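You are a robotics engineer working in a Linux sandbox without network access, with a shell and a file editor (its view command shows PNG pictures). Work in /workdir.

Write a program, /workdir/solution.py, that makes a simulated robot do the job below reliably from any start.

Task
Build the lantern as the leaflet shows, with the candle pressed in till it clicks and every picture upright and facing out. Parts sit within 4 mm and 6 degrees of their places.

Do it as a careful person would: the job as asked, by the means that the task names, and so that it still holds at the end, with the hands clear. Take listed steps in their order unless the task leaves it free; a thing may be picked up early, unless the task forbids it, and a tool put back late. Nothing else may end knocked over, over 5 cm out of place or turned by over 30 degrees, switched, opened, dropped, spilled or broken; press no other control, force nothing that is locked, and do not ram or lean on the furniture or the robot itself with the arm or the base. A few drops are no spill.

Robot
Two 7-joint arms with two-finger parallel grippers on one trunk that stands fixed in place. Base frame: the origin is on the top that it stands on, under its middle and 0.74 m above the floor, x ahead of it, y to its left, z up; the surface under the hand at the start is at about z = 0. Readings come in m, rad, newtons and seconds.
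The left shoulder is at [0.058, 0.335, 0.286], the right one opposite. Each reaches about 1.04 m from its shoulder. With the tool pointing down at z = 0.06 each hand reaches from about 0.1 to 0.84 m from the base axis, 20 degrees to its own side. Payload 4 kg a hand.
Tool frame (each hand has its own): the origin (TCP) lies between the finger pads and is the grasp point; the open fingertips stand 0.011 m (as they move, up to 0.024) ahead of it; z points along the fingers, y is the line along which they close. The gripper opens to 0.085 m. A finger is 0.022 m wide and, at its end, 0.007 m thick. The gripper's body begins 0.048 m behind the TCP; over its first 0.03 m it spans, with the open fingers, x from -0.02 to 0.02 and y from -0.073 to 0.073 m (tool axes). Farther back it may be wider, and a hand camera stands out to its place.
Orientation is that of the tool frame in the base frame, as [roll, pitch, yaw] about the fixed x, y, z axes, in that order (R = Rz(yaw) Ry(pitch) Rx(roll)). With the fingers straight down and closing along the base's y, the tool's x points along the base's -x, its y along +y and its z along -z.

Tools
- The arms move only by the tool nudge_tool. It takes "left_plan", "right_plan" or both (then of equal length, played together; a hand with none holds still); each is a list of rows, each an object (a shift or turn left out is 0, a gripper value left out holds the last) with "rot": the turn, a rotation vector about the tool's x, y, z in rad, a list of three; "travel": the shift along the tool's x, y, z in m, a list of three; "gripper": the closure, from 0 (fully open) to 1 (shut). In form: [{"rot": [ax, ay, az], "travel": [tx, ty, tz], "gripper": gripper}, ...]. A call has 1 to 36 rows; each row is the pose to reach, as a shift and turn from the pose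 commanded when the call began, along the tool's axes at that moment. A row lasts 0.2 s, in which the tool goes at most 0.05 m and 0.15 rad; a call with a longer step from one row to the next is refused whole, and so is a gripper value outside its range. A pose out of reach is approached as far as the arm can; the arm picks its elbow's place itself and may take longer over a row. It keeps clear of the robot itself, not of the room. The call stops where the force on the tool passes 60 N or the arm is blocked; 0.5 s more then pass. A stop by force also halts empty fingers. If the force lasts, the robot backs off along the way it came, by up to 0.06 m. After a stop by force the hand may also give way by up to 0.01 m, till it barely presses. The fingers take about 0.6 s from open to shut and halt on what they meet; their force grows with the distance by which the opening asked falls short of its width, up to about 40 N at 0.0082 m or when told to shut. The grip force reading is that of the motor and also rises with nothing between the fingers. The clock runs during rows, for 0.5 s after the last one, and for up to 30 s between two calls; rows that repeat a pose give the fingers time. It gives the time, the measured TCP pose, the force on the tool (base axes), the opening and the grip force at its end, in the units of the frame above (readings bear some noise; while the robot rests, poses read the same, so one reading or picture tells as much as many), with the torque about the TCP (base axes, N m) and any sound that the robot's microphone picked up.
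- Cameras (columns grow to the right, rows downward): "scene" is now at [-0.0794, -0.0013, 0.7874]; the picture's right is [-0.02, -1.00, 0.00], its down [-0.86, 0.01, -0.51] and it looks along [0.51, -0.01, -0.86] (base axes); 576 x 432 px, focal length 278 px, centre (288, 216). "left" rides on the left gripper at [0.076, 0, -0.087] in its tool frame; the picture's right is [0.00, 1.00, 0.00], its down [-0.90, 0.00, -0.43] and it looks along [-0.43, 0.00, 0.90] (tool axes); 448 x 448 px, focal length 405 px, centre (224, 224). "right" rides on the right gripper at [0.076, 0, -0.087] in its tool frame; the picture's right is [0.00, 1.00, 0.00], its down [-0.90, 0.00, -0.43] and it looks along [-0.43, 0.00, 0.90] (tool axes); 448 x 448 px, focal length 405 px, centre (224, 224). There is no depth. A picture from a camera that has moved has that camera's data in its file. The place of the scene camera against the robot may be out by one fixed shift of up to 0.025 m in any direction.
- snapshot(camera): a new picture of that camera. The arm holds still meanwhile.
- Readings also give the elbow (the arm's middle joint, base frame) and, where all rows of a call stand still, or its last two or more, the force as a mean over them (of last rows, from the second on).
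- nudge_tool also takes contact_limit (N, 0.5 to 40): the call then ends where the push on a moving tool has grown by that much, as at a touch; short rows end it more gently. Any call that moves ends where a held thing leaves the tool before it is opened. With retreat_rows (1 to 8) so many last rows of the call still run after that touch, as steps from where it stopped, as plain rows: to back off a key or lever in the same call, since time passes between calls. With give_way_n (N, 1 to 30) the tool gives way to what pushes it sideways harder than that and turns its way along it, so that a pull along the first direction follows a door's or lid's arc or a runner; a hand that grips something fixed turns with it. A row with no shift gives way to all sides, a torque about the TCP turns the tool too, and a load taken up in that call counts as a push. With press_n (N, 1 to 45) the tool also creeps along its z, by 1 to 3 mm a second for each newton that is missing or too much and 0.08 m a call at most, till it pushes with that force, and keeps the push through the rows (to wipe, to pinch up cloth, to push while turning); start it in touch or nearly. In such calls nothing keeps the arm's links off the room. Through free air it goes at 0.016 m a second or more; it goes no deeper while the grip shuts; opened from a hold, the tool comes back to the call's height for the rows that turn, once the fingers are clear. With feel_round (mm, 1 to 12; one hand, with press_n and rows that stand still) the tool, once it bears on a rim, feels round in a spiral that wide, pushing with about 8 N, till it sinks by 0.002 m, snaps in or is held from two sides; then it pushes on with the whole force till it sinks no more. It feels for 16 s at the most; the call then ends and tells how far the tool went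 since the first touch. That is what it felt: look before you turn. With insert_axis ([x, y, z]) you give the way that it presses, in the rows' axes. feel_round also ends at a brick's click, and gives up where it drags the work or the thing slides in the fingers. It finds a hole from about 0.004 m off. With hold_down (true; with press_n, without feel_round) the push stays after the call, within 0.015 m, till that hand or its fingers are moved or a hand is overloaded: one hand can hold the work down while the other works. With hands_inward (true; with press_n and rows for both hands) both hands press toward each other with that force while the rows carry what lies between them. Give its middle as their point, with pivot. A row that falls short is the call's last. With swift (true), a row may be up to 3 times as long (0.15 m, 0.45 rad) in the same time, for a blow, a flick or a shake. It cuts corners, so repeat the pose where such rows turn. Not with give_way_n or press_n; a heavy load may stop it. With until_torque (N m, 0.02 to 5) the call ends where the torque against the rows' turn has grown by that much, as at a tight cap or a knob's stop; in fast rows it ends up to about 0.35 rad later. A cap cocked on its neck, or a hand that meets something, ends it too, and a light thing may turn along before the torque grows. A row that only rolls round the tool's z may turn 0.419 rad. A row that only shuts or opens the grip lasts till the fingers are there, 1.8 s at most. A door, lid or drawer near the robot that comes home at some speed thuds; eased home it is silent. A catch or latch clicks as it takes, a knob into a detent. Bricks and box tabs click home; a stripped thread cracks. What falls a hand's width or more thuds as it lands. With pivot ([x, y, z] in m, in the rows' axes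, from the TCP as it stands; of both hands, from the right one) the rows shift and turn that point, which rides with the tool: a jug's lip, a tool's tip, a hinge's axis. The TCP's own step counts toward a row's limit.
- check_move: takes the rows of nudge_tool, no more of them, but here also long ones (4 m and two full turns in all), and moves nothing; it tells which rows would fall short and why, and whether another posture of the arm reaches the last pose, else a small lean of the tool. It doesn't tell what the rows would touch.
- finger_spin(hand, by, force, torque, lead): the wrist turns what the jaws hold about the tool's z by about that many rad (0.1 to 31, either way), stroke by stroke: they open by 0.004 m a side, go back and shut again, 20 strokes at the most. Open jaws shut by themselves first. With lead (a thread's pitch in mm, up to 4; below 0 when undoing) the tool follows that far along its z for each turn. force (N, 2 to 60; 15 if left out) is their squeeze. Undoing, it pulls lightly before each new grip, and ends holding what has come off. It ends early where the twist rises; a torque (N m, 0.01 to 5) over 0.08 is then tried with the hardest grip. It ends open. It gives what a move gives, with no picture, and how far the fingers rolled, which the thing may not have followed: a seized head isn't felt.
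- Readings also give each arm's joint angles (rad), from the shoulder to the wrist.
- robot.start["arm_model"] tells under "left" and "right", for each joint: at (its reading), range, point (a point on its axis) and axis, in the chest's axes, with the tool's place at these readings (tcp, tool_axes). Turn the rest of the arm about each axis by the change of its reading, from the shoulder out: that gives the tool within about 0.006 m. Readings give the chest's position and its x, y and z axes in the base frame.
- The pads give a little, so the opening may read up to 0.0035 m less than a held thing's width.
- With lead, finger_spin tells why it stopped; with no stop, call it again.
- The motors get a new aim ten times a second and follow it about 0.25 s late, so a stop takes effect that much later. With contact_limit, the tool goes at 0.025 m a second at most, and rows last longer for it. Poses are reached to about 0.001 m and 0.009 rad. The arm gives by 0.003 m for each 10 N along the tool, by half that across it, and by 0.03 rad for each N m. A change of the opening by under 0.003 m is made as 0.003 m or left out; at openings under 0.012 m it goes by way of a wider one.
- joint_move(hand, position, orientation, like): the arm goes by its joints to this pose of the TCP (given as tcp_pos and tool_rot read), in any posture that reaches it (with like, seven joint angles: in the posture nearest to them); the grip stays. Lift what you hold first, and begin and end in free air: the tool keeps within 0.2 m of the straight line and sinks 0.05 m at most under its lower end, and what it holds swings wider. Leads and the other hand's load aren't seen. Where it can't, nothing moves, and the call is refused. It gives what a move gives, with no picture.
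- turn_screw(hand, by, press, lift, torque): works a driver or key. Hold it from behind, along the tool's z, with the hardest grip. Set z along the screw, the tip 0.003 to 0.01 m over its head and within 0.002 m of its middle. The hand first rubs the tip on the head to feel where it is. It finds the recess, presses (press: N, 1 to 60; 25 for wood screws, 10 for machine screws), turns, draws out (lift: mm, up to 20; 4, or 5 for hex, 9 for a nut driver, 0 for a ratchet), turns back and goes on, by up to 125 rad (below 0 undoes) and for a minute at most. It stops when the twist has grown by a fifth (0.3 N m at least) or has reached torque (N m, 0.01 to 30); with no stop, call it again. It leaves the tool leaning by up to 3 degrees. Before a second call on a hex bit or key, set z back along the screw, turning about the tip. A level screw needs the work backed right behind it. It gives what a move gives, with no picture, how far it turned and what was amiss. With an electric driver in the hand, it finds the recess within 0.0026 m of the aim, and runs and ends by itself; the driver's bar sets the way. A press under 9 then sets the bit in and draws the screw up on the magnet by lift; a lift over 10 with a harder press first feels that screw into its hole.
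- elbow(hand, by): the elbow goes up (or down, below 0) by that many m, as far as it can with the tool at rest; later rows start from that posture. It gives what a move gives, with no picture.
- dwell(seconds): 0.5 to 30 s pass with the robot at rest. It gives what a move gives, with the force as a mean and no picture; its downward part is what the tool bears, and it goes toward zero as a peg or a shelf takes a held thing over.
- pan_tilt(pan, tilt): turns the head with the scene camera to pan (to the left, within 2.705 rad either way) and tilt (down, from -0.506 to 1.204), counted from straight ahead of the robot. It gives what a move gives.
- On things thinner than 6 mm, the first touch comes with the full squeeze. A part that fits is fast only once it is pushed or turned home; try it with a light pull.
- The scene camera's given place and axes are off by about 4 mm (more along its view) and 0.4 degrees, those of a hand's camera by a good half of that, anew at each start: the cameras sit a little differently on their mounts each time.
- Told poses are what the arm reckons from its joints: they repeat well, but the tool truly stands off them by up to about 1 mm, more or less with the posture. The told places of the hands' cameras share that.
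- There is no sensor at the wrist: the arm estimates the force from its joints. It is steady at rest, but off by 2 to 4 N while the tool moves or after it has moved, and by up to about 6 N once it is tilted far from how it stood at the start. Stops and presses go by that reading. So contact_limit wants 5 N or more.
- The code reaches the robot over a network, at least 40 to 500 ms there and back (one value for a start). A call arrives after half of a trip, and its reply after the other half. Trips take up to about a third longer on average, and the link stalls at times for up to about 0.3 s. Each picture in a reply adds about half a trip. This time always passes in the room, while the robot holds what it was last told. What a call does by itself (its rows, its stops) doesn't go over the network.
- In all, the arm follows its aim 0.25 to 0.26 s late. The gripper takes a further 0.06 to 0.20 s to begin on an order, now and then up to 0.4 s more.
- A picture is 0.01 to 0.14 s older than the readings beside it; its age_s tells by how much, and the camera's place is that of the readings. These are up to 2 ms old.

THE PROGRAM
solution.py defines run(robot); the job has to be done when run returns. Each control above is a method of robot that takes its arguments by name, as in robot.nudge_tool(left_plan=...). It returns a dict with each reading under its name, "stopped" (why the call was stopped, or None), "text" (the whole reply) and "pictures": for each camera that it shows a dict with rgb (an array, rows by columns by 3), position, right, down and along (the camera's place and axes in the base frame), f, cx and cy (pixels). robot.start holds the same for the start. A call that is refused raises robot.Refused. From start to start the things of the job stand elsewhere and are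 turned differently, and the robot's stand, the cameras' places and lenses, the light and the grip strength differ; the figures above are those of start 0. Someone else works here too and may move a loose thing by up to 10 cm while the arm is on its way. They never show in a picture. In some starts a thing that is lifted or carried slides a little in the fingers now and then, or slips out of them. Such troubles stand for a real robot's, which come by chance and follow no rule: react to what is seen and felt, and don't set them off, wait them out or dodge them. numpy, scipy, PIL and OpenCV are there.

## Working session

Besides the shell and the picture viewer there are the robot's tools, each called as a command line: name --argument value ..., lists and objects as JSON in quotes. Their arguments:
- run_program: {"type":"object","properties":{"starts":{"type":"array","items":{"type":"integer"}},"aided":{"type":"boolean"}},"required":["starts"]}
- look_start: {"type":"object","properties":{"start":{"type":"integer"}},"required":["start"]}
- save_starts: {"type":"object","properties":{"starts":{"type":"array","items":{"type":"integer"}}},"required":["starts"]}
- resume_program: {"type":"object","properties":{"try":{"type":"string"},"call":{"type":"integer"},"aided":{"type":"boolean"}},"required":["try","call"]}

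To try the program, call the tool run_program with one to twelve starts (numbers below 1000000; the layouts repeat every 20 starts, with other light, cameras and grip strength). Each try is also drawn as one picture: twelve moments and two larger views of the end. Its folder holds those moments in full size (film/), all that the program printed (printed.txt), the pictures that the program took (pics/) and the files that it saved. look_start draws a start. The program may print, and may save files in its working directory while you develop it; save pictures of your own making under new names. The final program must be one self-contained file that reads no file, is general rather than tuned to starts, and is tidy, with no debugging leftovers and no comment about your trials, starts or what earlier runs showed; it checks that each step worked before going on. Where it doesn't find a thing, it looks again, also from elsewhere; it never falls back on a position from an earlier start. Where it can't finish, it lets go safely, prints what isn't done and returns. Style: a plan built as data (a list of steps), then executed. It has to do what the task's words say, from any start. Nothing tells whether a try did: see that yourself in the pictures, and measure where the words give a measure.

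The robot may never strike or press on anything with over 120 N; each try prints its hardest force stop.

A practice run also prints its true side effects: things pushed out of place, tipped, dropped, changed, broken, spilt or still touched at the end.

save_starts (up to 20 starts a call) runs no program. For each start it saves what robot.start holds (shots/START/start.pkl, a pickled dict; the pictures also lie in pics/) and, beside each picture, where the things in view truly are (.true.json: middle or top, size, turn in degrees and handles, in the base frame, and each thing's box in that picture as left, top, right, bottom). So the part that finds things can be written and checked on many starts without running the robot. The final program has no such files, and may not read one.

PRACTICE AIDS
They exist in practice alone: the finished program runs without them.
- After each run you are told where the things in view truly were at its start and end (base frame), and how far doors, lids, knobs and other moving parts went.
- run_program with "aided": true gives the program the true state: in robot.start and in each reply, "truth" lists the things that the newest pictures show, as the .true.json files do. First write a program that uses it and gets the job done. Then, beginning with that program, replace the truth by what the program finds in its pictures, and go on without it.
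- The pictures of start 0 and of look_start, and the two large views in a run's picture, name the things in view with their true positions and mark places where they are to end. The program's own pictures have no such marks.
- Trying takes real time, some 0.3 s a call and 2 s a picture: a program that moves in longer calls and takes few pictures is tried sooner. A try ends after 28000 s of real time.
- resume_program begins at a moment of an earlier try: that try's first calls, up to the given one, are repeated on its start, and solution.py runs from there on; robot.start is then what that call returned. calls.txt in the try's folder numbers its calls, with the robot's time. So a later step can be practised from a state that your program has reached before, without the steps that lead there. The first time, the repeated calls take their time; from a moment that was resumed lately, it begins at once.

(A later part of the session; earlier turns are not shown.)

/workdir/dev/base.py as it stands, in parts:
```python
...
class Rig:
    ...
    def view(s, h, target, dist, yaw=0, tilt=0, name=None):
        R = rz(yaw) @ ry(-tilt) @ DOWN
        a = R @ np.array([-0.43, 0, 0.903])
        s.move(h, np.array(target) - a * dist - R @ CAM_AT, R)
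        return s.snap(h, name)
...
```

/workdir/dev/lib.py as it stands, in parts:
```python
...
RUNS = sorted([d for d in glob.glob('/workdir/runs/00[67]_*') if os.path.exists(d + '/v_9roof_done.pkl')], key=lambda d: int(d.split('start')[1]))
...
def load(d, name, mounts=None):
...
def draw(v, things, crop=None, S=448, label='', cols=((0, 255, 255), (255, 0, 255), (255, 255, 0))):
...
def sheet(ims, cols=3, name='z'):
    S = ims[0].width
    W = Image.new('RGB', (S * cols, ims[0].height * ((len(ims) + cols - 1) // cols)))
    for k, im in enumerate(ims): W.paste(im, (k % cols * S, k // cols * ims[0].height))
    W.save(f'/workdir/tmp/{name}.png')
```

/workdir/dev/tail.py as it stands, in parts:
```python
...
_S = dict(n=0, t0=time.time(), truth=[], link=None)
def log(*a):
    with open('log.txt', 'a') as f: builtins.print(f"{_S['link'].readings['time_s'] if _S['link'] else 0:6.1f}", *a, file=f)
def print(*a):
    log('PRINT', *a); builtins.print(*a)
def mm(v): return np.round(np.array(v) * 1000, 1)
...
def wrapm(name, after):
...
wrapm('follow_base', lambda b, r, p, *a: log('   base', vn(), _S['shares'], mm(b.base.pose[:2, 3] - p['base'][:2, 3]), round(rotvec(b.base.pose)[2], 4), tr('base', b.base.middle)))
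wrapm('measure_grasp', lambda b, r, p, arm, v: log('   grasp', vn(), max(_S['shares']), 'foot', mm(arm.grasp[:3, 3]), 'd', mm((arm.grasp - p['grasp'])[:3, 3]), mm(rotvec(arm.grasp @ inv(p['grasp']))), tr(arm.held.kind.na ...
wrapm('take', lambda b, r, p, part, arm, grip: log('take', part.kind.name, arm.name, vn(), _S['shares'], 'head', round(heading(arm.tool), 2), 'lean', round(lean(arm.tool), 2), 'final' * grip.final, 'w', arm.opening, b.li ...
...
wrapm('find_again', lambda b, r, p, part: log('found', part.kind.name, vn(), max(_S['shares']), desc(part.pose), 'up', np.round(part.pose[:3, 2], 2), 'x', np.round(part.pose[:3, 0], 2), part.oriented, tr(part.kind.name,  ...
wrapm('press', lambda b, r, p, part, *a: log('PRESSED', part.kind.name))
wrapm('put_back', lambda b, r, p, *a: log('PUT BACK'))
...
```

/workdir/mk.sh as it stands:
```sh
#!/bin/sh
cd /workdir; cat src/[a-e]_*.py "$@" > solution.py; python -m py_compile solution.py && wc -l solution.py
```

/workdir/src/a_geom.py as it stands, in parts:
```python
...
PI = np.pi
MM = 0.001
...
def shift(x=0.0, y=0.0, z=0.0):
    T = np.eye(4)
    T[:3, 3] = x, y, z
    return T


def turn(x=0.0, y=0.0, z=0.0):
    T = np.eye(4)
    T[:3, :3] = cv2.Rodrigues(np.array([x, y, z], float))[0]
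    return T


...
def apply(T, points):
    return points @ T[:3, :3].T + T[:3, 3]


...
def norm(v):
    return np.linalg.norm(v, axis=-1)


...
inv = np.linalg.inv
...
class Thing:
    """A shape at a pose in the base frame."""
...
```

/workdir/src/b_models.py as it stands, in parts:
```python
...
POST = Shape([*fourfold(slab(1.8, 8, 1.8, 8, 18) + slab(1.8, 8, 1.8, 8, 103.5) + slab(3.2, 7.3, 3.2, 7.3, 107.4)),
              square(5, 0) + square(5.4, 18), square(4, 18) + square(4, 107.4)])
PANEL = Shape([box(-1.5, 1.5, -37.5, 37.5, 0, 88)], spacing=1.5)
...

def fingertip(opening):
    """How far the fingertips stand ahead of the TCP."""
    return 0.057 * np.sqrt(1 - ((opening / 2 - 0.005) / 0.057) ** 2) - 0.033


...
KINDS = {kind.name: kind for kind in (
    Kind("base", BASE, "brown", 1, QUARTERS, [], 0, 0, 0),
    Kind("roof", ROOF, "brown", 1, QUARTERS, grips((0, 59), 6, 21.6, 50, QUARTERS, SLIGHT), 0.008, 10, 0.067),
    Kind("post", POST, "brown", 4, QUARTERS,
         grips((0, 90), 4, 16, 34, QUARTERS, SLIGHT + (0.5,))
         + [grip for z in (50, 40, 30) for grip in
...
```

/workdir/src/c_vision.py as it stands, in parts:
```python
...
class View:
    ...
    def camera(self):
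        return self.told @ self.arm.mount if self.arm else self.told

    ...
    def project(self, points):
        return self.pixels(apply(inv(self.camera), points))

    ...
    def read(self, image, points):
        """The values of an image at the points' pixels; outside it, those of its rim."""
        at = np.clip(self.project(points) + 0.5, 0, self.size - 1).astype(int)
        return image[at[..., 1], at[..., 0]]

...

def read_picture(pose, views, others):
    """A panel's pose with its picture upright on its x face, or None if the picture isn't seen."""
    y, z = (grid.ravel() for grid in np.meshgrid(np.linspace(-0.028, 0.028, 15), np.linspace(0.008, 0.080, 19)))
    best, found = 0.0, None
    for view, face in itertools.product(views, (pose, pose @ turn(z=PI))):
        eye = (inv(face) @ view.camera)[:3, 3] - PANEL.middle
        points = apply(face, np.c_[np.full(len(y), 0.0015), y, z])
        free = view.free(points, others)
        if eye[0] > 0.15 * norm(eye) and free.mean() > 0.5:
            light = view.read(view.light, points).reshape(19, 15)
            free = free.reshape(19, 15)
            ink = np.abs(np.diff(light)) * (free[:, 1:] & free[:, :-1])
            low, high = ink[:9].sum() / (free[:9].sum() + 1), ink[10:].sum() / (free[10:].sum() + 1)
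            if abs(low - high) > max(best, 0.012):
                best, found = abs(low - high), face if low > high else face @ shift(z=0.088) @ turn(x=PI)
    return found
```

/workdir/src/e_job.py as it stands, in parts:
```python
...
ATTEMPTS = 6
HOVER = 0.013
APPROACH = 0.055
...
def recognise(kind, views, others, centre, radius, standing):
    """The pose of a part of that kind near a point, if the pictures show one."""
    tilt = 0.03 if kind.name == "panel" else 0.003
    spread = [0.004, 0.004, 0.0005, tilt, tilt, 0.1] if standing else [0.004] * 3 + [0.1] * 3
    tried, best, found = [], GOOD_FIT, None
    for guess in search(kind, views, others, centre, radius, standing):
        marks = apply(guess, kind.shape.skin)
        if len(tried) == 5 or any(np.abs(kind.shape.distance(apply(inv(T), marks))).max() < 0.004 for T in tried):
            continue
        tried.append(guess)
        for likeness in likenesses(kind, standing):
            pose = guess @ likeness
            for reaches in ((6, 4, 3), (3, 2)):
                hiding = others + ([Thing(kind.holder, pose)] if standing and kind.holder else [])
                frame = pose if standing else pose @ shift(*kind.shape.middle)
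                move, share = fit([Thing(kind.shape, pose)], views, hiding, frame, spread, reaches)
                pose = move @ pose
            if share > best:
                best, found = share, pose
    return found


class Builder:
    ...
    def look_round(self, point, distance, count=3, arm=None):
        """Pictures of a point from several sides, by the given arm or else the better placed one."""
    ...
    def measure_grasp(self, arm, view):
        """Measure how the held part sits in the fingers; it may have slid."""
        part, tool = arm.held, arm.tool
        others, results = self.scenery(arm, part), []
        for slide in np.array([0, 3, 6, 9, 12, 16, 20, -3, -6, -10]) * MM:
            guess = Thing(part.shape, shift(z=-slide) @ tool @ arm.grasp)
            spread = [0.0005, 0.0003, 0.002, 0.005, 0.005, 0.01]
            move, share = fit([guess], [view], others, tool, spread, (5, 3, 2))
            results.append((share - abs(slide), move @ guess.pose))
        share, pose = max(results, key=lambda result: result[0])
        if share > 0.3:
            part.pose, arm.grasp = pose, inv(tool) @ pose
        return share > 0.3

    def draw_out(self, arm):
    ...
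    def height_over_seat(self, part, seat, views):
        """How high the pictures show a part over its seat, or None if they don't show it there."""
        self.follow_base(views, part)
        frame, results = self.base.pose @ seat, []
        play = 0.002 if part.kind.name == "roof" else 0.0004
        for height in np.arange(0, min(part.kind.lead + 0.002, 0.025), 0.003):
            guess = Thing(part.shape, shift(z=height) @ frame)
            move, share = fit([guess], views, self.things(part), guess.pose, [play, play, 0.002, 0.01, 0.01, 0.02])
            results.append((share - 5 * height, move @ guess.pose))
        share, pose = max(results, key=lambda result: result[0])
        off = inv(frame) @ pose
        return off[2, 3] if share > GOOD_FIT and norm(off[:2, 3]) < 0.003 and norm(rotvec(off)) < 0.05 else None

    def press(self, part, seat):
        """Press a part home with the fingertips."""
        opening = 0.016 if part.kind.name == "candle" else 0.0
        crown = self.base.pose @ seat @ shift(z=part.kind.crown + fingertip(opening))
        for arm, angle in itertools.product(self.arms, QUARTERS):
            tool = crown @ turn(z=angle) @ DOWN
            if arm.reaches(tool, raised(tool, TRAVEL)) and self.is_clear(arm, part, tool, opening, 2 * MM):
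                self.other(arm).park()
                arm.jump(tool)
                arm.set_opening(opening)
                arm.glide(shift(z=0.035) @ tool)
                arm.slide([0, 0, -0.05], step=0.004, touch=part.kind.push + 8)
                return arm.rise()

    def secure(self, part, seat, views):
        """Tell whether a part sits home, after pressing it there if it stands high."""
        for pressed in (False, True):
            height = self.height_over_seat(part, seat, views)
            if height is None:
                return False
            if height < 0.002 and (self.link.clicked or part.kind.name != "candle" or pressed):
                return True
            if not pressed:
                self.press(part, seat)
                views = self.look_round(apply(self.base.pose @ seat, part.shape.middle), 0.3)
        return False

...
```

View /workdir/runs/008_start0/film.png

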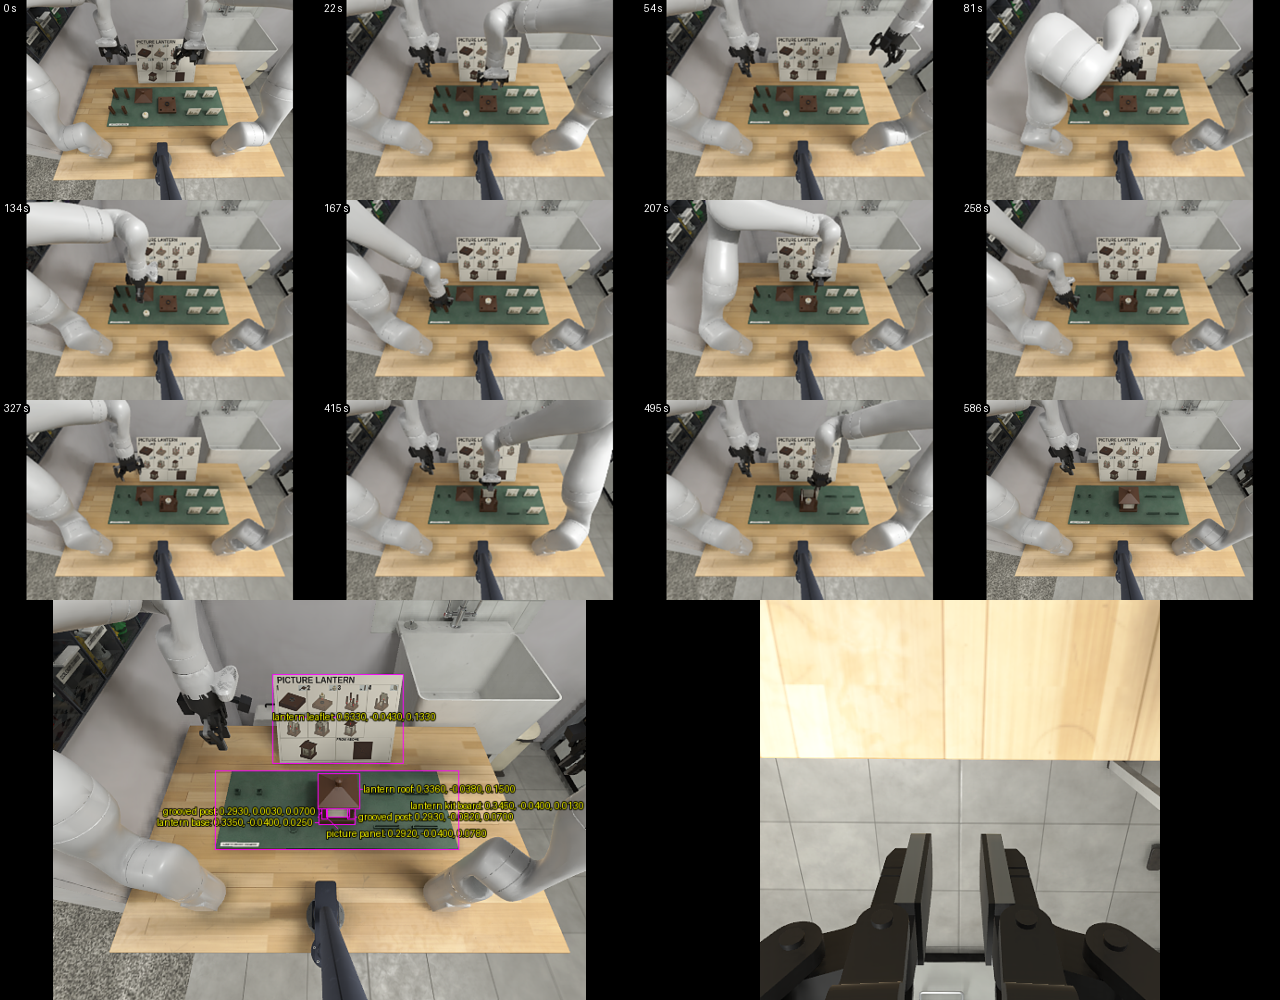

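```bash
cd /workdir; cat dev/lib.py; ls runs/008_start0/pics | head -20; ls runs/008_start0/pics | wc -l; ls runs/008_start0/film; du -sh runs; df -h /workdir
```

```text
import glob, pickle, sys, os
for f in sorted(glob.glob('/workdir/src/[a-c]_*.py')): exec(compile(open(f).read(), f, 'exec'))
from PIL import Image, ImageDraw
np.set_printoptions(precision=3, suppress=True, linewidth=200)
RUNS = sorted([d for d in glob.glob('/workdir/runs/00[67]_*') if os.path.exists(d + '/v_9roof_done.pkl')], key=lambda d: int(d.split('start')[1]))
HELD = dict(candle=(0.0375, .2, .35), post=(0.016, .6, .6), panel=(0.003, .7, .8), roof=(0.0216, .4, .4))
import functools
@functools.lru_cache(None)
def told_mount(d, cam):
    r = pickle.load(open(f"/workdir/shots/{d.split('start')[1]}/start.pkl", 'rb'))
    T = np.eye(4); T[:3, :3] = Rotation.from_euler('xyz', r[cam + '_tool_rot']).as_matrix(); T[:3, 3] = r[cam + '_tcp_pos']
    return inv(T) @ View(r['pictures'][cam]).told
from types import SimpleNamespace as NS
def load(d, name, mounts=None):
    r = pickle.load(open(f'{d}/v_{name}.pkl', 'rb'))
    (cam, pic), = r['pictures'].items()
    m = (mounts or {}).get(cam, r.get('mount', np.eye(4)))
    if cam == 'scene': v = View(pic)
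    elif 'tool' in r: v = View(pic, NS(mount=m, tool=r['tool'], opening=r['opening']))
    else:
        T = View(pic).told @ inv(told_mount(d, cam))
        kind = next((k for k in HELD if k in name), None); ph = name.split('_')[-1]
        w = 0.085 if kind is None else HELD[kind][0] if ph in ('shut', 'lift', 'over', 'hover') else 0.085 * (1 - HELD[kind][2 if ph == 'done' else 1])
        v = View(pic, NS(mount=m, tool=T, opening=w))
    v.reply = r; v.cam = cam; v.raw = pic['rgb']
    if v.arm: v.tool = v.arm.tool
    return v
def truth(v, name, near=None):
    c = [o for o in v.reply.get('truth', []) if name in o['name']]
    if not c: return None
    near = v.tool[:3, 3] if near is None else near
    return min(c, key=lambda o: np.linalg.norm(np.array(o['centre'])[:2] - near[:2]))
def draw(v, things, crop=None, S=448, label='', cols=((0, 255, 255), (255, 0, 255), (255, 255, 0))):
    x, y, s = crop or (224, 224, 448)
    im = Image.fromarray(v.raw).crop((x - s // 2, y - s // 2, x + s // 2, y + s // 2)).resize((S, S), Image.BICUBIC)
    d = ImageDraw.Draw(im); k = S / s
    f = lambda p: (p + 0.5 - [x - s // 2, y - s // 2]) * k
    for i, t in enumerate(things):
        pts, _ = v.samples([t], [o for o in things if o is not t])
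        for p in f(v.project(pts)): d.point(list(p), fill=cols[i % len(cols)])
    d.text((3, 3), label, fill=(255, 255, 0))
    return im
def sheet(ims, cols=3, name='z'):
    S = ims[0].width
    W = Image.new('RGB', (S * cols, ims[0].height * ((len(ims) + cols - 1) // cols)))
    for k, im in enumerate(ims): W.paste(im, (k % cols * S, k // cols * ims[0].height))
    W.save(f'/workdir/tmp/{name}.png')
000_left.json
000_left.png
000_right.json
000_right.png
000_scene.json
000_scene.png
005_scene.json
005_scene.png
009_right.json
009_right.png
014_right.json
014_right.png
016_right.json
016_right.png
019_right.json
019_right.png
021_right.json
021_right.png
026_right.json
026_right.png
164
00_0s.png
01_22s.png
02_54s.png
03_81s.png
04_134s.png
05_167s.png
06_207s.png
07_258s.png
08_327s.png
09_415s.png
10_495s.png
11_586s.png
1.7G	runs
Filesystem      Size  Used Avail Use% Mounted on
/dev/vda        252G  3.2G   79G   4% /
```

```bash
cd /workdir; cat > dev/show.py <<'EOF'
import sys
exec(open('/workdir/dev/lib.py').read())
d = glob.glob('/workdir/runs/' + sys.argv[1] + '*')[0] if not os.path.isdir(sys.argv[1]) else sys.argv[1]
S = int(os.environ.get('S', 400)); over = int(os.environ.get('O', 0)); cols = int(os.environ.get('C', 3))
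ims = []
for n in sys.argv[2:]:
    v = load(d, n.zfill(3))
    things = [Thing(KINDS[k].shape, T) for k, T in v.reply.get('things', []) if k in KINDS] if over else []
    ims.append(draw(v, things, None, S, n + ' ' + v.cam + ' ' + v.reply['why']))
sheet(ims, cols)
EOF
S=420 python dev/show.py 008_start0 49 50 51 52 53 54 59 60 71 72 73 76
```

```text
(no output)
```

View /workdir/tmp/z.png

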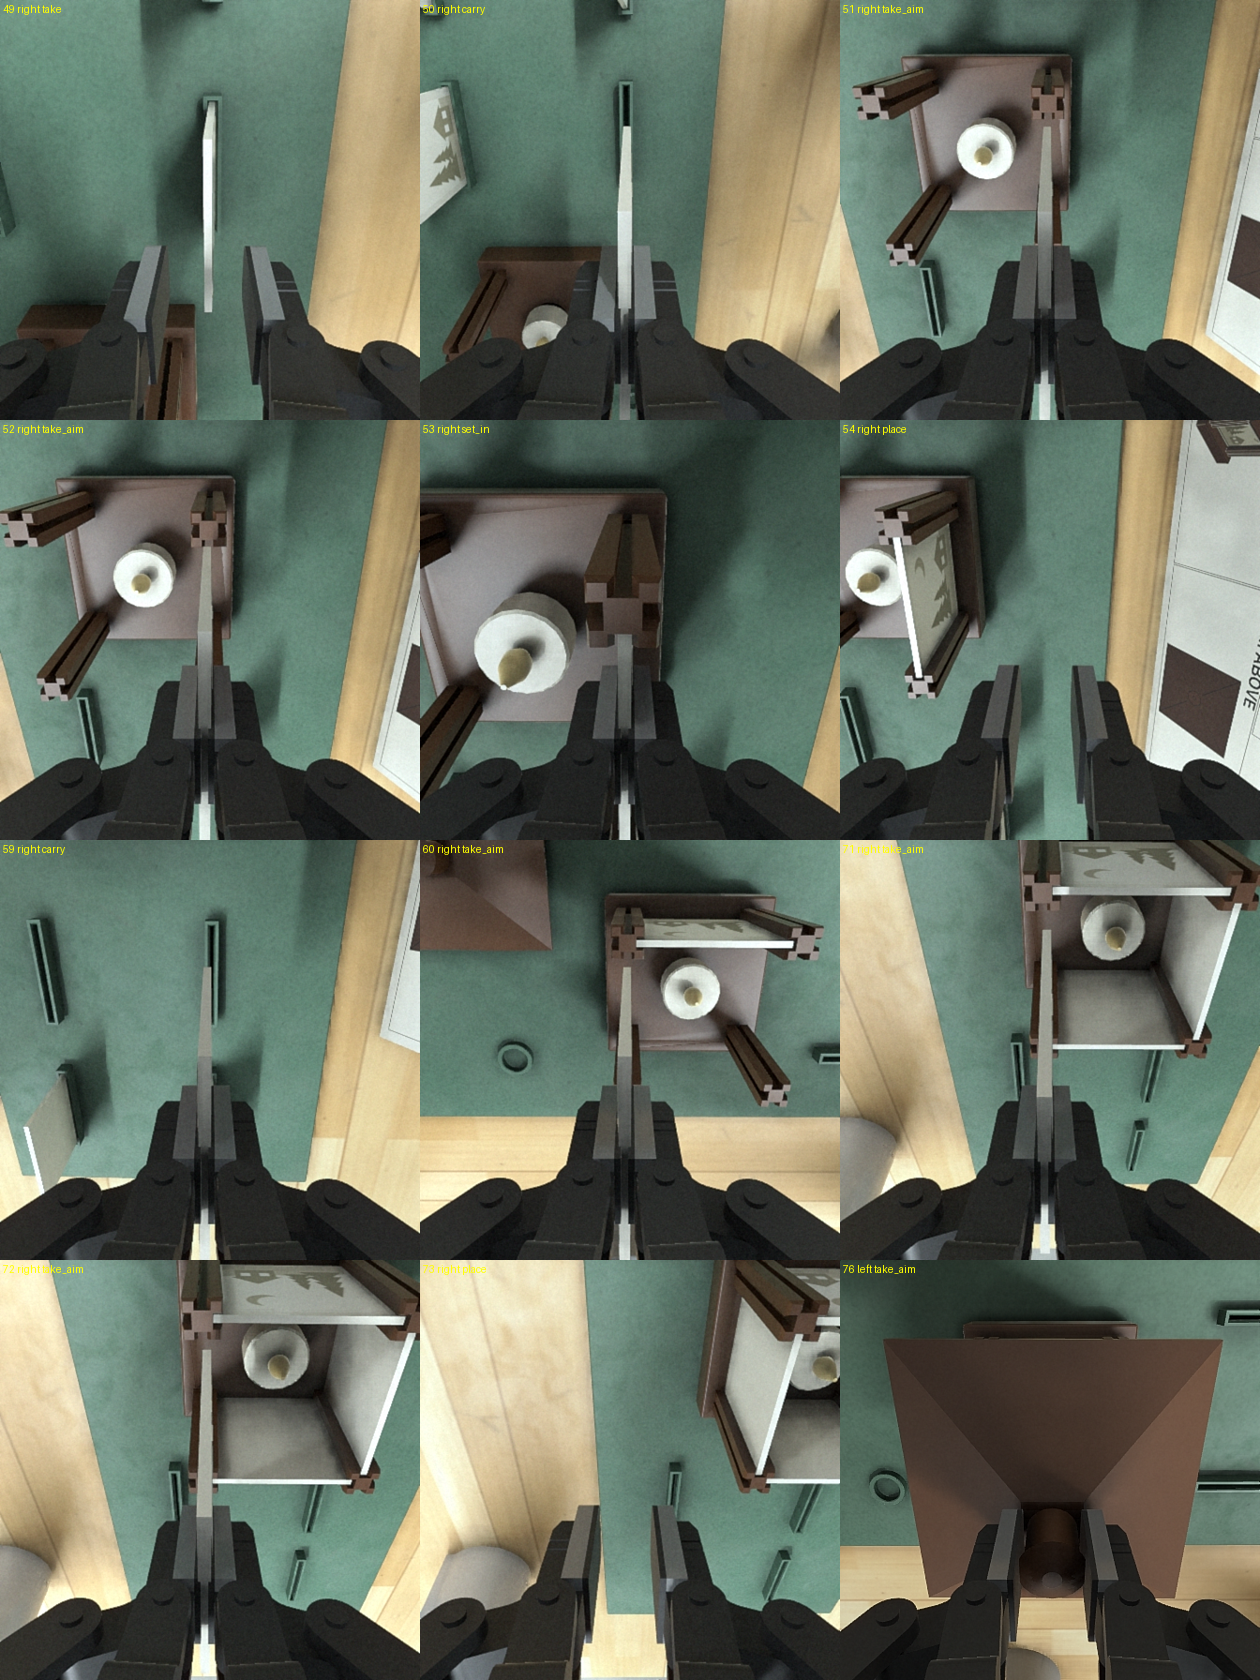

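```bash
cd /workdir; cat > dev/faces.py <<'EOF'
exec(open('/workdir/dev/lib.py').read())
d = glob.glob('/workdir/runs/' + sys.argv[1] + '*')[0]
fs = sorted(glob.glob(d + '/v_*.pkl'))
views = [load(d, os.path.basename(f)[2:-4]) for f in fs[:17]]
first = next(v for v in views if v.reply['why'] == 'take')
things = [(k, T) for k, T in first.reply['things']]
mounts = {v.cam: v.reply['mount'] for v in views}
sv = [v for v in views if v.reply['why'] == 'look_from' and v.camera[2, 3] > 0.35]
print([(v.reply['why'], round(v.camera[2, 3], 2)) for v in views])
ims = []
for k, T in things:
    if k != 'panel': continue
    row = []
    for v in sv:
        for face in (T, T @ turn(z=PI)):
            y, z = np.meshgrid(np.linspace(-0.0375, 0.0375, 75), np.linspace(0.088, 0, 88))
            pts = apply(face, np.c_[np.full(y.size, 0.0015), y.ravel(), z.ravel()])
            eye = (inv(face) @ v.camera)[:3, 3] - PANEL.middle
            if eye[0] > 0:
                at = np.float32(v.project(pts).reshape(88, 75, 2))
                im = Image.fromarray(cv2.remap(v.raw, at, None, cv2.INTER_LINEAR)).resize((150, 176))
                ImageDraw.Draw(im).text((2, 2), f"{'+' if face is T else '-'} {eye[0] / norm(eye):.2f}", fill=(255, 0, 0)); ims.append(im)
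sheet(ims, len(sv))
EOF
python dev/faces.py 008_start0
```

```text
[('look_from', np.float64(0.3)), ('look_from', np.float64(0.25)), ('look_from', np.float64(0.25)), ('look_from', np.float64(0.25)), ('look_from', np.float64(0.25)), ('look_from', np.float64(0.43)), ('look_from', np.float64(0.43)), ('look_from', np.float64(0.43)), ('look_from', np.float64(0.25)), ('look_from', np.float64(0.25)), ('look_from', np.float64(0.25)), ('look_from', np.float64(0.25)), ('look_from', np.float64(0.44)), ('look_from', np.float64(0.44)), ('look_from', np.float64(0.44)), ('take', np.float64(0.18)), ('carry', np.float64(0.18))]
```

View /workdir/tmp/z.png

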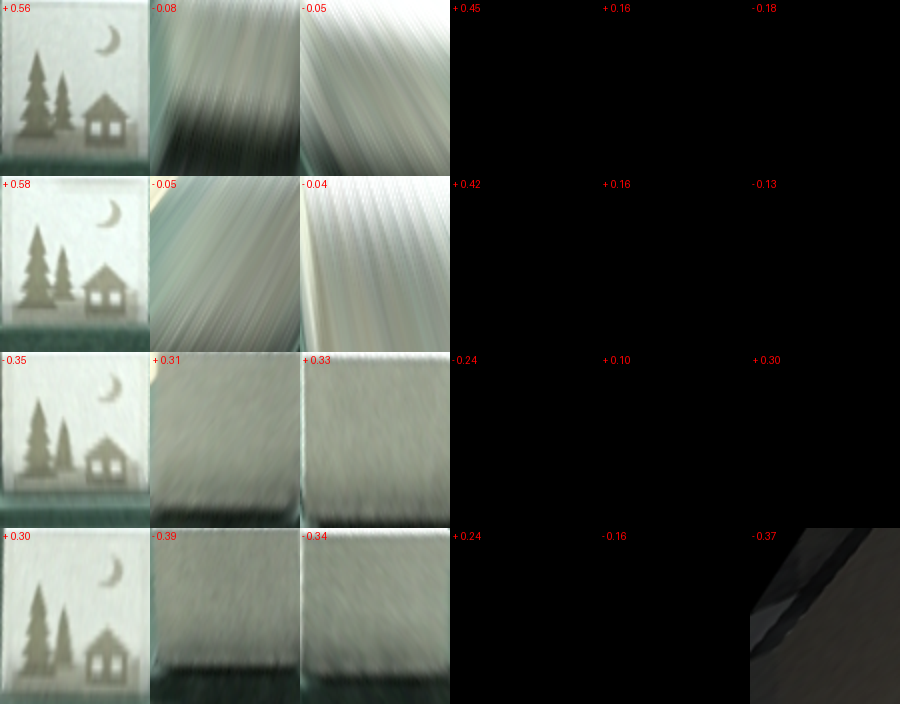

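```bash
cd /workdir; ls runs/007_start7 | grep pkl | tr '\n' ' '; python - <<'EOF'
exec(open('/workdir/dev/lib.py').read())
print([d.split('/')[-1] for d in RUNS])
v = load(RUNS[3], '9roof_done'); print(v.reply['truth'][0])
EOF
ls dev tmp | tr '\n' ' '
```

```text
v_0candle_at.pkl v_0candle_done.pkl v_0candle_far.pkl v_0candle_hover.pkl v_0candle_lift.pkl v_0candle_near.pkl v_0candle_over.pkl v_0candle_shut.pkl v_1post_at.pkl v_1post_done.pkl v_1post_far.pkl v_1post_hover.pkl v_1post_lift.pkl v_1post_near.pkl v_1post_over.pkl v_1post_shut.pkl v_2post_at.pkl v_2post_done.pkl v_2post_far.pkl v_2post_hover.pkl v_2post_lift.pkl v_2post_near.pkl v_2post_over.pkl v_2post_shut.pkl v_3post_at.pkl v_3post_done.pkl v_3post_far.pkl v_3post_hover.pkl v_3post_lift.pkl v_3post_near.pkl v_3post_over.pkl v_3post_shut.pkl v_4post_at.pkl v_4post_done.pkl v_4post_far.pkl v_4post_hover.pkl v_4post_lift.pkl v_4post_near.pkl v_4post_over.pkl v_4post_shut.pkl v_5panel_at.pkl v_5panel_done.pkl v_5panel_far.pkl v_5panel_hover.pkl v_5panel_lift.pkl v_5panel_near.pkl v_5panel_over.pkl v_5panel_shut.pkl v_6panel_at.pkl v_6panel_done.pkl v_6panel_far.pkl v_6panel_hover.pkl v_6panel_lift.pkl v_6panel_near.pkl v_6panel_over.pkl v_6panel_shut.pkl v_7panel_at.pkl v_7panel_done.pkl v_7panel_far.pkl v_7panel_hover.pkl v_7panel_lift.pkl v_7panel_near.pkl v_7panel_over.pkl v_7panel_shut.pkl v_8panel_at.pkl v_8panel_done.pkl v_8panel_far.pkl v_8panel_hover.pkl v_8panel_lift.pkl v_8panel_near.pkl v_8panel_over.pkl v_8panel_shut.pkl v_9roof_at.pkl v_9roof_done.pkl v_9roof_far.pkl v_9roof_hover.pkl v_9roof_lift.pkl v_9roof_near.pkl v_9roof_over.pkl v_9roof_shut.pkl v_cal_left0.pkl v_cal_left1.pkl v_cal_left2.pkl v_cal_left3.pkl v_cal_right0.pkl v_cal_right1.pkl v_cal_right2.pkl v_cal_right3.pkl v_end.pkl v_scene.pkl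 ['006_start1', '006_start2', '007_start3', '006_start4', '007_start5', '007_start6', '007_start7', '007_start8', '007_start9', '007_start10', '007_start11', '007_start12', '007_start13', '007_start14', '007_start19']
{'name': 'grooved post', 'centre': [0.327, -0.082, 0.07], 'size': [0.016, 0.016, 0.108], 'yaw': -90.0, 'tilt': 0, 'foot_top_z': [0.016, 0.124]}
dev: base.py e1.py e2.py e3.py e4.py e5.py faces.py k1.py k2.py kin.py lib.py sheet.py sheet2.py show.py t1.py t2.py t3.py t4.py t5.py t6.py t7.py tail.py zoom.py  tmp: all0.png all1.png leaf.png mounts.pkl o1.txt o2.txt parts.png z.png z1.png z2.png 
```

```bash
cd /workdir; python - <<'EOF'
import re
s = open('src/c_vision.py').read()
i = s.index('def read_picture')
s = s[:i] + '''def likeness_to_motif(pose, view, others):
    """How well a view shows the motif, upright, on the x face of a panel at that pose: up to 1."""
    eye = (inv(pose) @ view.camera)[:3, 3] - PANEL.middle
    y, z = np.mgrid[-31:32:2, 15:80:2].reshape(2, -1)
    points = apply(pose, np.c_[np.full(len(y), 1.5), y, z] * MM)
    free = view.free(points, others)
    if eye[0] < 0.15 * norm(eye) or free.mean() < 0.4:
        return 0.0
    y, z = y[free], z[free]
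    shading = np.linalg.qr(np.c_[y ** 0, y, z, z * z, z ** 3])[0]
    inks = [MOTIF[z + dz, y + dy + 40] for dy in (-2, 0, 2) for dz in (-3, 0, 3)]
    seen, *inks = (v - shading @ (shading.T @ v) for v in (-view.read(view.light, points[free]), *inks))
    return max(seen @ ink / norm(ink) for ink in inks) / np.hypot(norm(seen), 0.02 * np.sqrt(len(y)))


def read_picture(pose, views, others):
    """A panel's pose with its picture upright on its x face, or None if the picture isn't seen."""
    ways = [pose @ flip @ turn(z=a) for flip in (np.eye(4), shift(z=0.088) @ turn(x=PI)) for a in (0, PI)]
    scores = [max(likeness_to_motif(way, view, others) for view in views) for way in ways]
    return ways[np.argmax(scores)] if max(scores) > 0.5 else None
'''
open('src/c_vision.py', 'w').write(s)
s = open('src/b_models.py').read()
s = s.replace('''def fingertip(opening):''', '''def draw_motif():
    """The ink of a panel's picture (two trees, a house, the moon), by z and y + 40 in mm."""
    ink = np.zeros((88, 80), np.float32)
    for outline in ([(-19, 63), (-28, 20), (-10, 20)], [(-6, 52), (-11, 22), (-1, 22)],
                    [(15, 42), (4, 31), (6, 16), (25, 16), (27, 31)], [(19, 75), (22, 68), (17, 61), (20, 68)]):
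        cv2.fillPoly(ink, [np.int32(outline) + [40, 0]], 1.0)
    return cv2.GaussianBlur(ink, (0, 0), 1.5)


MOTIF = draw_motif()


def fingertip(opening):''')
open('src/b_models.py', 'w').write(s)
EOF
cat > dev/t8.py <<'EOF'
exec(open('/workdir/dev/lib.py').read())
M = pickle.load(open('/workdir/tmp/mounts.pkl', 'rb'))
print(type(M), list(M)[:2], type(list(M.values())[0]))
rows = []
for d in RUNS:
    m = M[d] if d in M else M[d.split('/')[-1]]
    for name in ['cal_right0', 'cal_right1', 'cal_right2', 'cal_right3', '5panel_far', '5panel_lift', '6panel_far', '7panel_far', '7panel_done', '8panel_done', '8panel_hover', '9roof_far']:
        v = load(d, name, m)
        T = [o for o in v.reply.get('truth', []) if 'panel' in o['name']]
        poses = [shift(*o['centre']) @ turn(z=np.radians(o['yaw']) - PI / 2) @ shift(z=-0.044) for o in T if o['tilt'] < 5]
        others = [Thing(PANEL, p) for p in poses] + [Thing(POST, shift(*o['centre']) @ shift(z=-0.054)) for o in v.reply.get('truth', []) if 'post' in o['name']]
        for i, p in enumerate(poses):
            ways = [p @ flip @ turn(z=a) for flip in (np.eye(4), shift(z=0.088) @ turn(x=PI)) for a in (0, PI)]
            sc = [likeness_to_motif(w, v, others[:i] + others[i + 1:]) for w in ways]
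            eye = (inv(p) @ v.camera)[:3, 3] - PANEL.middle
            if any(sc): rows.append((eye[0] / norm(eye), *sc, d.split('/')[-1], name))
A = np.array([r[:5] for r in rows])
for lo, hi in ((.15, .25), (.25, .4), (.4, 1)):
    k = (A[:, 0] > lo) & (A[:, 0] < hi); print('front', lo, k.sum(), np.percentile(A[k, 1], [0, 5, 25, 50, 100]), 'upside', np.percentile(A[k, 3:].max(1), [50, 95, 100]))
k = A[:, 0] < 0; print('back', k.sum(), np.percentile(A[k, 1:].max(1), [50, 95, 99, 100]))
for r in rows:
    if (r[0] > 0 and r[1] < 0.5) or max(r[2:5]) > 0.4: print(np.round(r[:5], 2), r[5:])
EOF
python dev/t8.py | head -60
```

```text
<class 'dict'> ['/workdir/runs/006_start1', '/workdir/runs/006_start2'] <class 'dict'>Traceback (most recent call last):
  File "/workdir/dev/t8.py", line 8, in <module>
    v = load(d, name, m)
  File "<string>", line 15, in load
FileNotFoundError: [Errno 2] No such file or directory: '/workdir/runs/007_start6/v_8panel_done.pkl'
```

```bash
cd /workdir; sed -i "s|        v = load(d, name, m)|        if not os.path.exists(f'{d}/v_{name}.pkl'): continue\n        v = load(d, name, m)|" dev/t8.py; python dev/t8.py | head -50
```

```text
<class 'dict'> ['/workdir/runs/006_start1', '/workdir/runs/006_start2'] <class 'dict'>
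front 0.15 27 [0.241 0.309 0.563 0.645 0.711] upside [0.123 0.184 0.187]
front 0.25 8 [0.374 0.436 0.642 0.724 0.78 ] upside [0.096 0.13  0.143]
front 0.4 10 [0.533 0.617 0.737 0.747 0.78 ] upside [0.073 0.128 0.135]
back 163 [0.006 0.115 0.138 0.152]
[0.2  0.34 0.   0.12 0.  ] ('006_start2', 'cal_right1')
[0.2  0.24 0.   0.1  0.  ] ('007_start3', 'cal_right1')
[0.29 0.37 0.   0.14 0.  ] ('007_start3', '8panel_hover')
[ 0.15  0.3   0.   -0.25  0.  ] ('007_start8', '8panel_done')
[ 0.16  0.4   0.   -0.04  0.  ] ('007_start12', '8panel_done')
[ 0.16  0.37  0.   -0.09  0.  ] ('007_start14', '8panel_done')
```

```bash
cd /workdir; python - <<'EOF'
def sub(f, a, b, n=1):
    s = open(f).read(); assert s.count(a) >= 1, a; open(f, 'w').write(s.replace(a, b))
V, J = 'src/c_vision.py', 'src/e_job.py'
sub(V, "max(scores) > 0.5 else None", "max(scores) > 0.33 else None")
sub(J, "spread = [0.004, 0.004, 0.0005, tilt, tilt, 0.1] if standing", "spread = [0.004, 0.004, 1e-5, tilt, tilt, 0.1] if standing")
sub(J, "HOVER = 0.013", "HOVER = 0.018")
sub(J, '''        """Measure how the held part sits in the fingers; it may have slid."""
        part, tool = arm.held, arm.tool
        others, results''', '''        """Measure how the held part sits in the fingers; it may have slid. A panel shows only its edge."""
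        part, tool = arm.held, arm.tool
        if part.kind.name == "panel":
            return
        others, results''')
sub(J, '''            part.pose, arm.grasp = pose, inv(tool) @ pose
        return share > 0.3
''', '''            part.pose, arm.grasp = pose, inv(tool) @ pose
''')
sub(J, "results.append((share - 5 * height, move @ guess.pose))", "results.append((share - 15 * height, move @ guess.pose))")
sub(J, '''        for pressed in (False, True):
            height = self.height_over_seat(part, seat, views)
            if height is None:
                return False
''', '''        middle = apply(self.base.pose @ seat, part.shape.middle)
        for pressed in (False, True):
            height = self.height_over_seat(part, seat, views)
            if height is None or not self.faces_out(part, seat, views):
                return False
''')
sub(J, "                views = self.look_round(apply(self.base.pose @ seat, part.shape.middle), 0.3)\n        return False", "                views = self.look_round(middle, 0.3)\n        return False")
sub(J, '''    def press(self, part, seat):''', '''    def faces_out(self, part, seat, views):
        """Whether a part in its seat shows its picture, if it has one, upright to the outside."""
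        if part.kind.name != "panel":
            return True
        pose = read_picture(self.base.pose @ seat, views, self.things(part))
        return pose is not None and np.allclose(pose, self.base.pose @ seat)

    def press(self, part, seat):''')
T = 'dev/tail.py'
sub(T, "max(_S['shares']), 'foot'", "max(_S['shares'], default=0), 'foot'")
sub(T, "wrapm('press',", '''_ltm = likeness_to_motif
def likeness_to_motif(*a):
    r = _ltm(*a); _S.setdefault('motif', []).append(round(float(r), 2)); return r
_rp = read_picture
def read_picture(pose, views, others):
    _S['motif'] = []; r = _rp(pose, views, others)
    log('   motif', np.array(_S['motif']).reshape(4, -1).max(1)); return r
wrapm('press',''')
EOF
./mk.sh dev/tail.py
```

```text
1350 solution.py
```

run_program --starts '[1,3,5,6,11,14]' --aided true

```text
start 1: the program ran to its end; ended at 586 s after 313 calls; force stops 0; side effects: none; picture: runs/009_start1/film.png
truly, at the start (base frame, m): grooved post middle [0.275, 0.275, 0.062], turned -90.0 degrees; grooved post middle [0.275, 0.35, 0.062], turned -90.0 degrees; grooved post middle [0.395, 0.275, 0.062], turned -90.0 degrees; grooved post middle [0.395, 0.35, 0.062], turned -90.0 degrees; picture panel middle [0.266, -0.15, 0.052], turned -90.0 degrees; picture panel middle [0.267, -0.275, 0.052], turned -90.0 degrees; picture panel middle [0.396, -0.15, 0.052], turned -90.0 degrees; picture panel middle [0.397, -0.275, 0.052], turned -90.0 degrees; lantern roof middle [0.415, 0.17, 0.042], turned -90.0 degrees; electric candle middle [0.26, 0.15, 0.035], turned -90.0 degrees; lantern leaflet middle [0.633, -0.027, 0.133], turned -90.0 degrees; lantern base middle [0.335, 0.01, 0.025], turned -90.0 degrees; lantern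 kit board middle [0.345, 0.01, 0.013], turned -90.0 degrees
truly, at the end (base frame, m): grooved post middle [0.293, 0.052, 0.07], turned 179.0 degrees; grooved post middle [0.293, -0.032, 0.07], turned -90.0 degrees; picture panel middle [0.293, 0.01, 0.078], turned -90.0 degrees; lantern roof middle [0.336, 0.01, 0.15], turned -91.0 degrees; lantern base middle [0.335, 0.01, 0.025], turned -90.0 degrees; lantern kit board middle [0.345, 0.01, 0.013], turned -90.0 degrees; lantern leaflet middle [0.633, -0.027, 0.133], turned -90.0 degrees
The lantern is built.

start 3: the program ran to its end; ended at 541 s after 299 calls; force stops 0; side effects: none; picture: runs/009_start3/film.png
truly, at the start (base frame, m): grooved post middle [0.275, 0.125, 0.062], turned -90.0 degrees; grooved post middle [0.275, 0.2, 0.062], turned -90.0 degrees; grooved post middle [0.395, 0.125, 0.062], turned -90.0 degrees; grooved post middle [0.395, 0.2, 0.062], turned -90.0 degrees; picture panel middle [0.266, -0.3, 0.052], turned -90.0 degrees; picture panel middle [0.266, -0.425, 0.052], turned -90.0 degrees; picture panel middle [0.396, -0.3, 0.052], turned -90.0 degrees; picture panel middle [0.396, -0.425, 0.052], turned -90.0 degrees; lantern roof middle [0.415, 0.02, 0.042], turned -90.0 degrees; electric candle middle [0.26, 0.0, 0.035], turned -90.0 degrees; lantern leaflet middle [0.638, -0.144, 0.133], turned -90.0 degrees; lantern base middle [0.335, -0.14, 0.025], turned -90.0 degrees; lantern kit board middle [0.345, -0.14, 0.013], turned -90.0 degrees
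truly, at the end (base frame, m): grooved post middle [0.293, -0.182, 0.07], turned -90.0 degrees; grooved post middle [0.293, -0.098, 0.07], turned 180.0 degrees; picture panel middle [0.293, -0.14, 0.078], turned -90.0 degrees; lantern roof middle [0.336, -0.139, 0.15], turned -90.0 degrees
front panel: the panel is not where it was.
The lantern is built.

start 5: the program ran to its end; ended at 1144 s after 435 calls; force stops 0; side effects: none; picture: runs/009_start5/film.png
truly, at the start (base frame, m): grooved post middle [0.225, 0.225, 0.062], turned -90.0 degrees; grooved post middle [0.225, 0.3, 0.062], turned -90.0 degrees; grooved post middle [0.345, 0.225, 0.062], turned -90.0 degrees; grooved post middle [0.345, 0.3, 0.062], turned -90.0 degrees; picture panel middle [0.216, -0.2, 0.052], turned -90.0 degrees; picture panel middle [0.216, -0.325, 0.052], turned -90.0 degrees; picture panel middle [0.346, -0.2, 0.052], turned -90.0 degrees; picture panel middle [0.346, -0.325, 0.052], turned -90.0 degrees; lantern roof middle [0.365, 0.12, 0.042], turned -90.0 degrees; electric candle middle [0.21, 0.1, 0.035], turned -90.0 degrees; lantern leaflet middle [0.559, -0.098, 0.133], turned -90.0 degrees; lantern base middle [0.285, -0.04, 0.025], turned -90.0 degrees; lantern kit board middle [0.295, -0.04, 0.013], turned -90.0 degrees
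truly, at the end (base frame, m): grooved post middle [0.243, -0.082, 0.07], turned -90.0 degrees; grooved post middle [0.243, 0.004, 0.07], turned 180.0 degrees; grooved post middle [0.328, -0.085, 0.071], turned 179.0 degrees; grooved post middle [0.328, 0.005, 0.071], turned 179.0 degrees; picture panel middle [0.284, 0.005, 0.078], turned -179.0 degrees; picture panel middle [0.211, -0.325, 0.052], turned -90.0 degrees; picture panel middle [0.329, -0.038, 0.078], turned 91.0 degrees; picture panel middle [0.256, -0.277, 0.017], turned 41.0 degrees; lantern roof middle [0.365, 0.12, 0.042], turned -90.0 degrees; electric candle middle [0.285, -0.04, 0.061], turned -90.0 degrees; lantern base middle [0.285, -0.04, 0.025], turned -90.0 degrees; lantern kit board middle [0.295, -0.04, 0.013], turned -90.0 degrees
right panel: no hand can get at the panel.
right panel: joint_move was refused: it found no way there; nothing moved.
right panel: no hand can get at the panel.
right panel: no hand can get at the panel.
right panel: the panel slipped out of the right hand.
right panel: the fingers missed the panel.
Stopped: right panel failed 6 times. Not done: right panel, front panel, roof.

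start 6: the program ran to its end; ended at 744 s after 231 calls; force stops 0; side effects: none; picture: runs/009_start6/film.png
truly, at the start (base frame, m): grooved post middle [0.275, 0.175, 0.062], turned -90.0 degrees; grooved post middle [0.275, 0.25, 0.062], turned -90.0 degrees; grooved post middle [0.395, 0.175, 0.062], turned -90.0 degrees; grooved post middle [0.395, 0.25, 0.062], turned -90.0 degrees; picture panel middle [0.267, -0.25, 0.052], turned -90.0 degrees; picture panel middle [0.267, -0.375, 0.052], turned -90.0 degrees; picture panel middle [0.397, -0.25, 0.052], turned -90.0 degrees; picture panel middle [0.397, -0.375, 0.052], turned -90.0 degrees; lantern roof middle [0.415, 0.07, 0.042], turned -90.0 degrees; electric candle middle [0.26, 0.05, 0.035], turned -90.0 degrees; lantern leaflet middle [0.627, -0.153, 0.133], turned -93.0 degrees; lantern base middle [0.335, -0.09, 0.025], turned -90.0 degrees; lantern kit board middle [0.345, -0.09, 0.013], turned -90.0 degrees
truly, at the end (base frame, m): grooved post middle [0.275, 0.175, 0.062], turned -90.0 degrees; grooved post middle [0.275, 0.25, 0.062], turned -90.0 degrees; grooved post middle [0.395, 0.175, 0.062], turned -90.0 degrees; grooved post middle [0.395, 0.25, 0.062], turned -90.0 degrees; picture panel middle [0.267, -0.25, 0.052], turned -90.0 degrees; picture panel middle [0.267, -0.375, 0.052], turned -90.0 degrees; picture panel middle [0.397, -0.25, 0.052], turned -90.0 degrees; picture panel middle [0.397, -0.375, 0.052], turned -90.0 degrees; lantern roof middle [0.415, 0.07, 0.042], turned -90.0 degrees; electric candle middle [0.26, 0.05, 0.035], turned -90.0 degrees; lantern base middle [0.335, -0.09, 0.025], turned -90.0 degrees
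candle: the candle is not where it was.
candle: the candle is not where it was.
candle: the candle is not where it was.
candle: the candle is not where it was.
candle: the candle is not where it was.
candle: the candle is not where it was.
Stopped: candle failed 6 times. Not done: candle, front right post, back right post, front left post, back left post, back panel, left panel, right panel, front panel, roof.

start 11: the program ran to its end; ended at 1065 s after 436 calls; force stops 0; side effects: none; picture: runs/009_start11/film.png
truly, at the start (base frame, m): grooved post middle [0.225, 0.225, 0.062], turned -90.0 degrees; grooved post middle [0.225, 0.3, 0.062], turned -90.0 degrees; grooved post middle [0.345, 0.225, 0.062], turned -90.0 degrees; grooved post middle [0.345, 0.3, 0.062], turned -90.0 degrees; picture panel middle [0.216, -0.2, 0.052], turned -90.0 degrees; picture panel middle [0.217, -0.325, 0.052], turned -90.0 degrees; picture panel middle [0.346, -0.2, 0.052], turned -90.0 degrees; picture panel middle [0.347, -0.325, 0.052], turned -90.0 degrees; lantern roof middle [0.365, 0.12, 0.042], turned -90.0 degrees; electric candle middle [0.21, 0.1, 0.035], turned -90.0 degrees; lantern leaflet middle [0.575, -0.04, 0.133], turned -90.0 degrees; lantern base middle [0.285, -0.04, 0.025], turned -90.0 degrees; lantern kit board middle [0.295, -0.04, 0.013], turned -90.0 degrees
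truly, at the end (base frame, m): grooved post middle [0.242, -0.081, 0.07], turned -90.0 degrees; grooved post middle [0.327, 0.003, 0.07], turned 0.0 degrees; grooved post middle [0.327, -0.082, 0.07], turned 179.0 degrees; grooved post middle [0.243, 0.003, 0.07], turned 180.0 degrees; picture panel middle [0.284, -0.082, 0.078], turned 0.0 degrees; picture panel middle [0.217, -0.325, 0.052], turned -90.0 degrees; picture panel middle [0.327, -0.04, 0.078], turned 90.0 degrees; picture panel middle [0.285, 0.002, 0.078], turned 180.0 degrees; lantern roof middle [0.365, 0.12, 0.042], turned -90.0 degrees; electric candle middle [0.285, -0.039, 0.061], turned -90.0 degrees; lantern leaflet middle [0.575, -0.04, 0.133], turned -90.0 degrees; lantern base middle [0.285, -0.039, 0.025], turned -90.0 degrees; lantern kit board middle [0.295, -0.04, 0.013], turned -90.0 degrees
back left post: joint_move was refused: it found no way there; nothing moved.
front panel: no hand can get at the panel.
front panel: no hand can get at the panel.
front panel: joint_move was refused: it found no way there; nothing moved.
front panel: joint_move was refused: it found no way there; nothing moved.
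front panel: no hand can get at the panel.
read_picture(pose, views, self.things(part) + [arm.hand for arm in self.arms if arm.held])
  File "solution.py", line 1340, in read_picture
    _S['motif'] = []; r = _rp(pose, views, others)
                          ~~~^^^^^^^^^^^^^^^^^^^^^
  File "solution.py", line 504, in read_picture
    scores = [max(likeness_to_motif(way, view, others) for view in views) for way in ways]
              ~~~^^^^^^^^^^^^^^^^^^^^^^^^^^^^^^^^^^^^^^^^^^^^^^^^^^^^^^^^
ValueError: max() iterable argument is empty

start 14: the program ran to its end; ended at 632 s after 250 calls; force stops 0; side effects: none; picture: runs/009_start14/film.png
truly, at the start (base frame, m): grooved post middle [0.275, 0.175, 0.062], turned -90.0 degrees; grooved post middle [0.275, 0.25, 0.062], turned -90.0 degrees; grooved post middle [0.395, 0.175, 0.062], turned -90.0 degrees; grooved post middle [0.395, 0.25, 0.062], turned -90.0 degrees; picture panel middle [0.267, -0.25, 0.052], turned -90.0 degrees; picture panel middle [0.267, -0.375, 0.052], turned -90.0 degrees; picture panel middle [0.397, -0.25, 0.052], turned -90.0 degrees; picture panel middle [0.397, -0.375, 0.052], turned -90.0 degrees; lantern roof middle [0.415, 0.07, 0.042], turned -90.0 degrees; electric candle middle [0.26, 0.05, 0.035], turned -90.0 degrees; lantern leaflet middle [0.625, -0.09, 0.133], turned -90.0 degrees; lantern base middle [0.335, -0.09, 0.025], turned -90.0 degrees; lantern kit board middle [0.345, -0.09, 0.013], turned -90.0 degrees
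truly, at the end (base frame, m): grooved post middle [0.275, 0.175, 0.062], turned -90.0 degrees; grooved post middle [0.275, 0.25, 0.062], turned -90.0 degrees; grooved post middle [0.395, 0.175, 0.062], turned -90.0 degrees; grooved post middle [0.395, 0.25, 0.062], turned -90.0 degrees; picture panel middle [0.267, -0.25, 0.052], turned -90.0 degrees; picture panel middle [0.267, -0.375, 0.052], turned -90.0 degrees; picture panel middle [0.397, -0.25, 0.052], turned -90.0 degrees; picture panel middle [0.397, -0.375, 0.052], turned -90.0 degrees; lantern roof middle [0.444, 0.078, 0.042], turned -79.0 degrees; electric candle middle [0.26, 0.05, 0.035], turned -90.0 degrees; lantern base middle [0.335, -0.09, 0.025], turned -90.0 degrees
candle: the candle would not go in.
candle: the candle is not where it was.
candle: the candle is not where it was.
candle: the candle is not where it was.
candle: the candle is not where it was.
candle: the candle is not where it was.
Stopped: candle failed 6 times. Not done: candle, front right post, back right post, front left post, back left post, back panel, left panel, right panel, front panel, roof.
```

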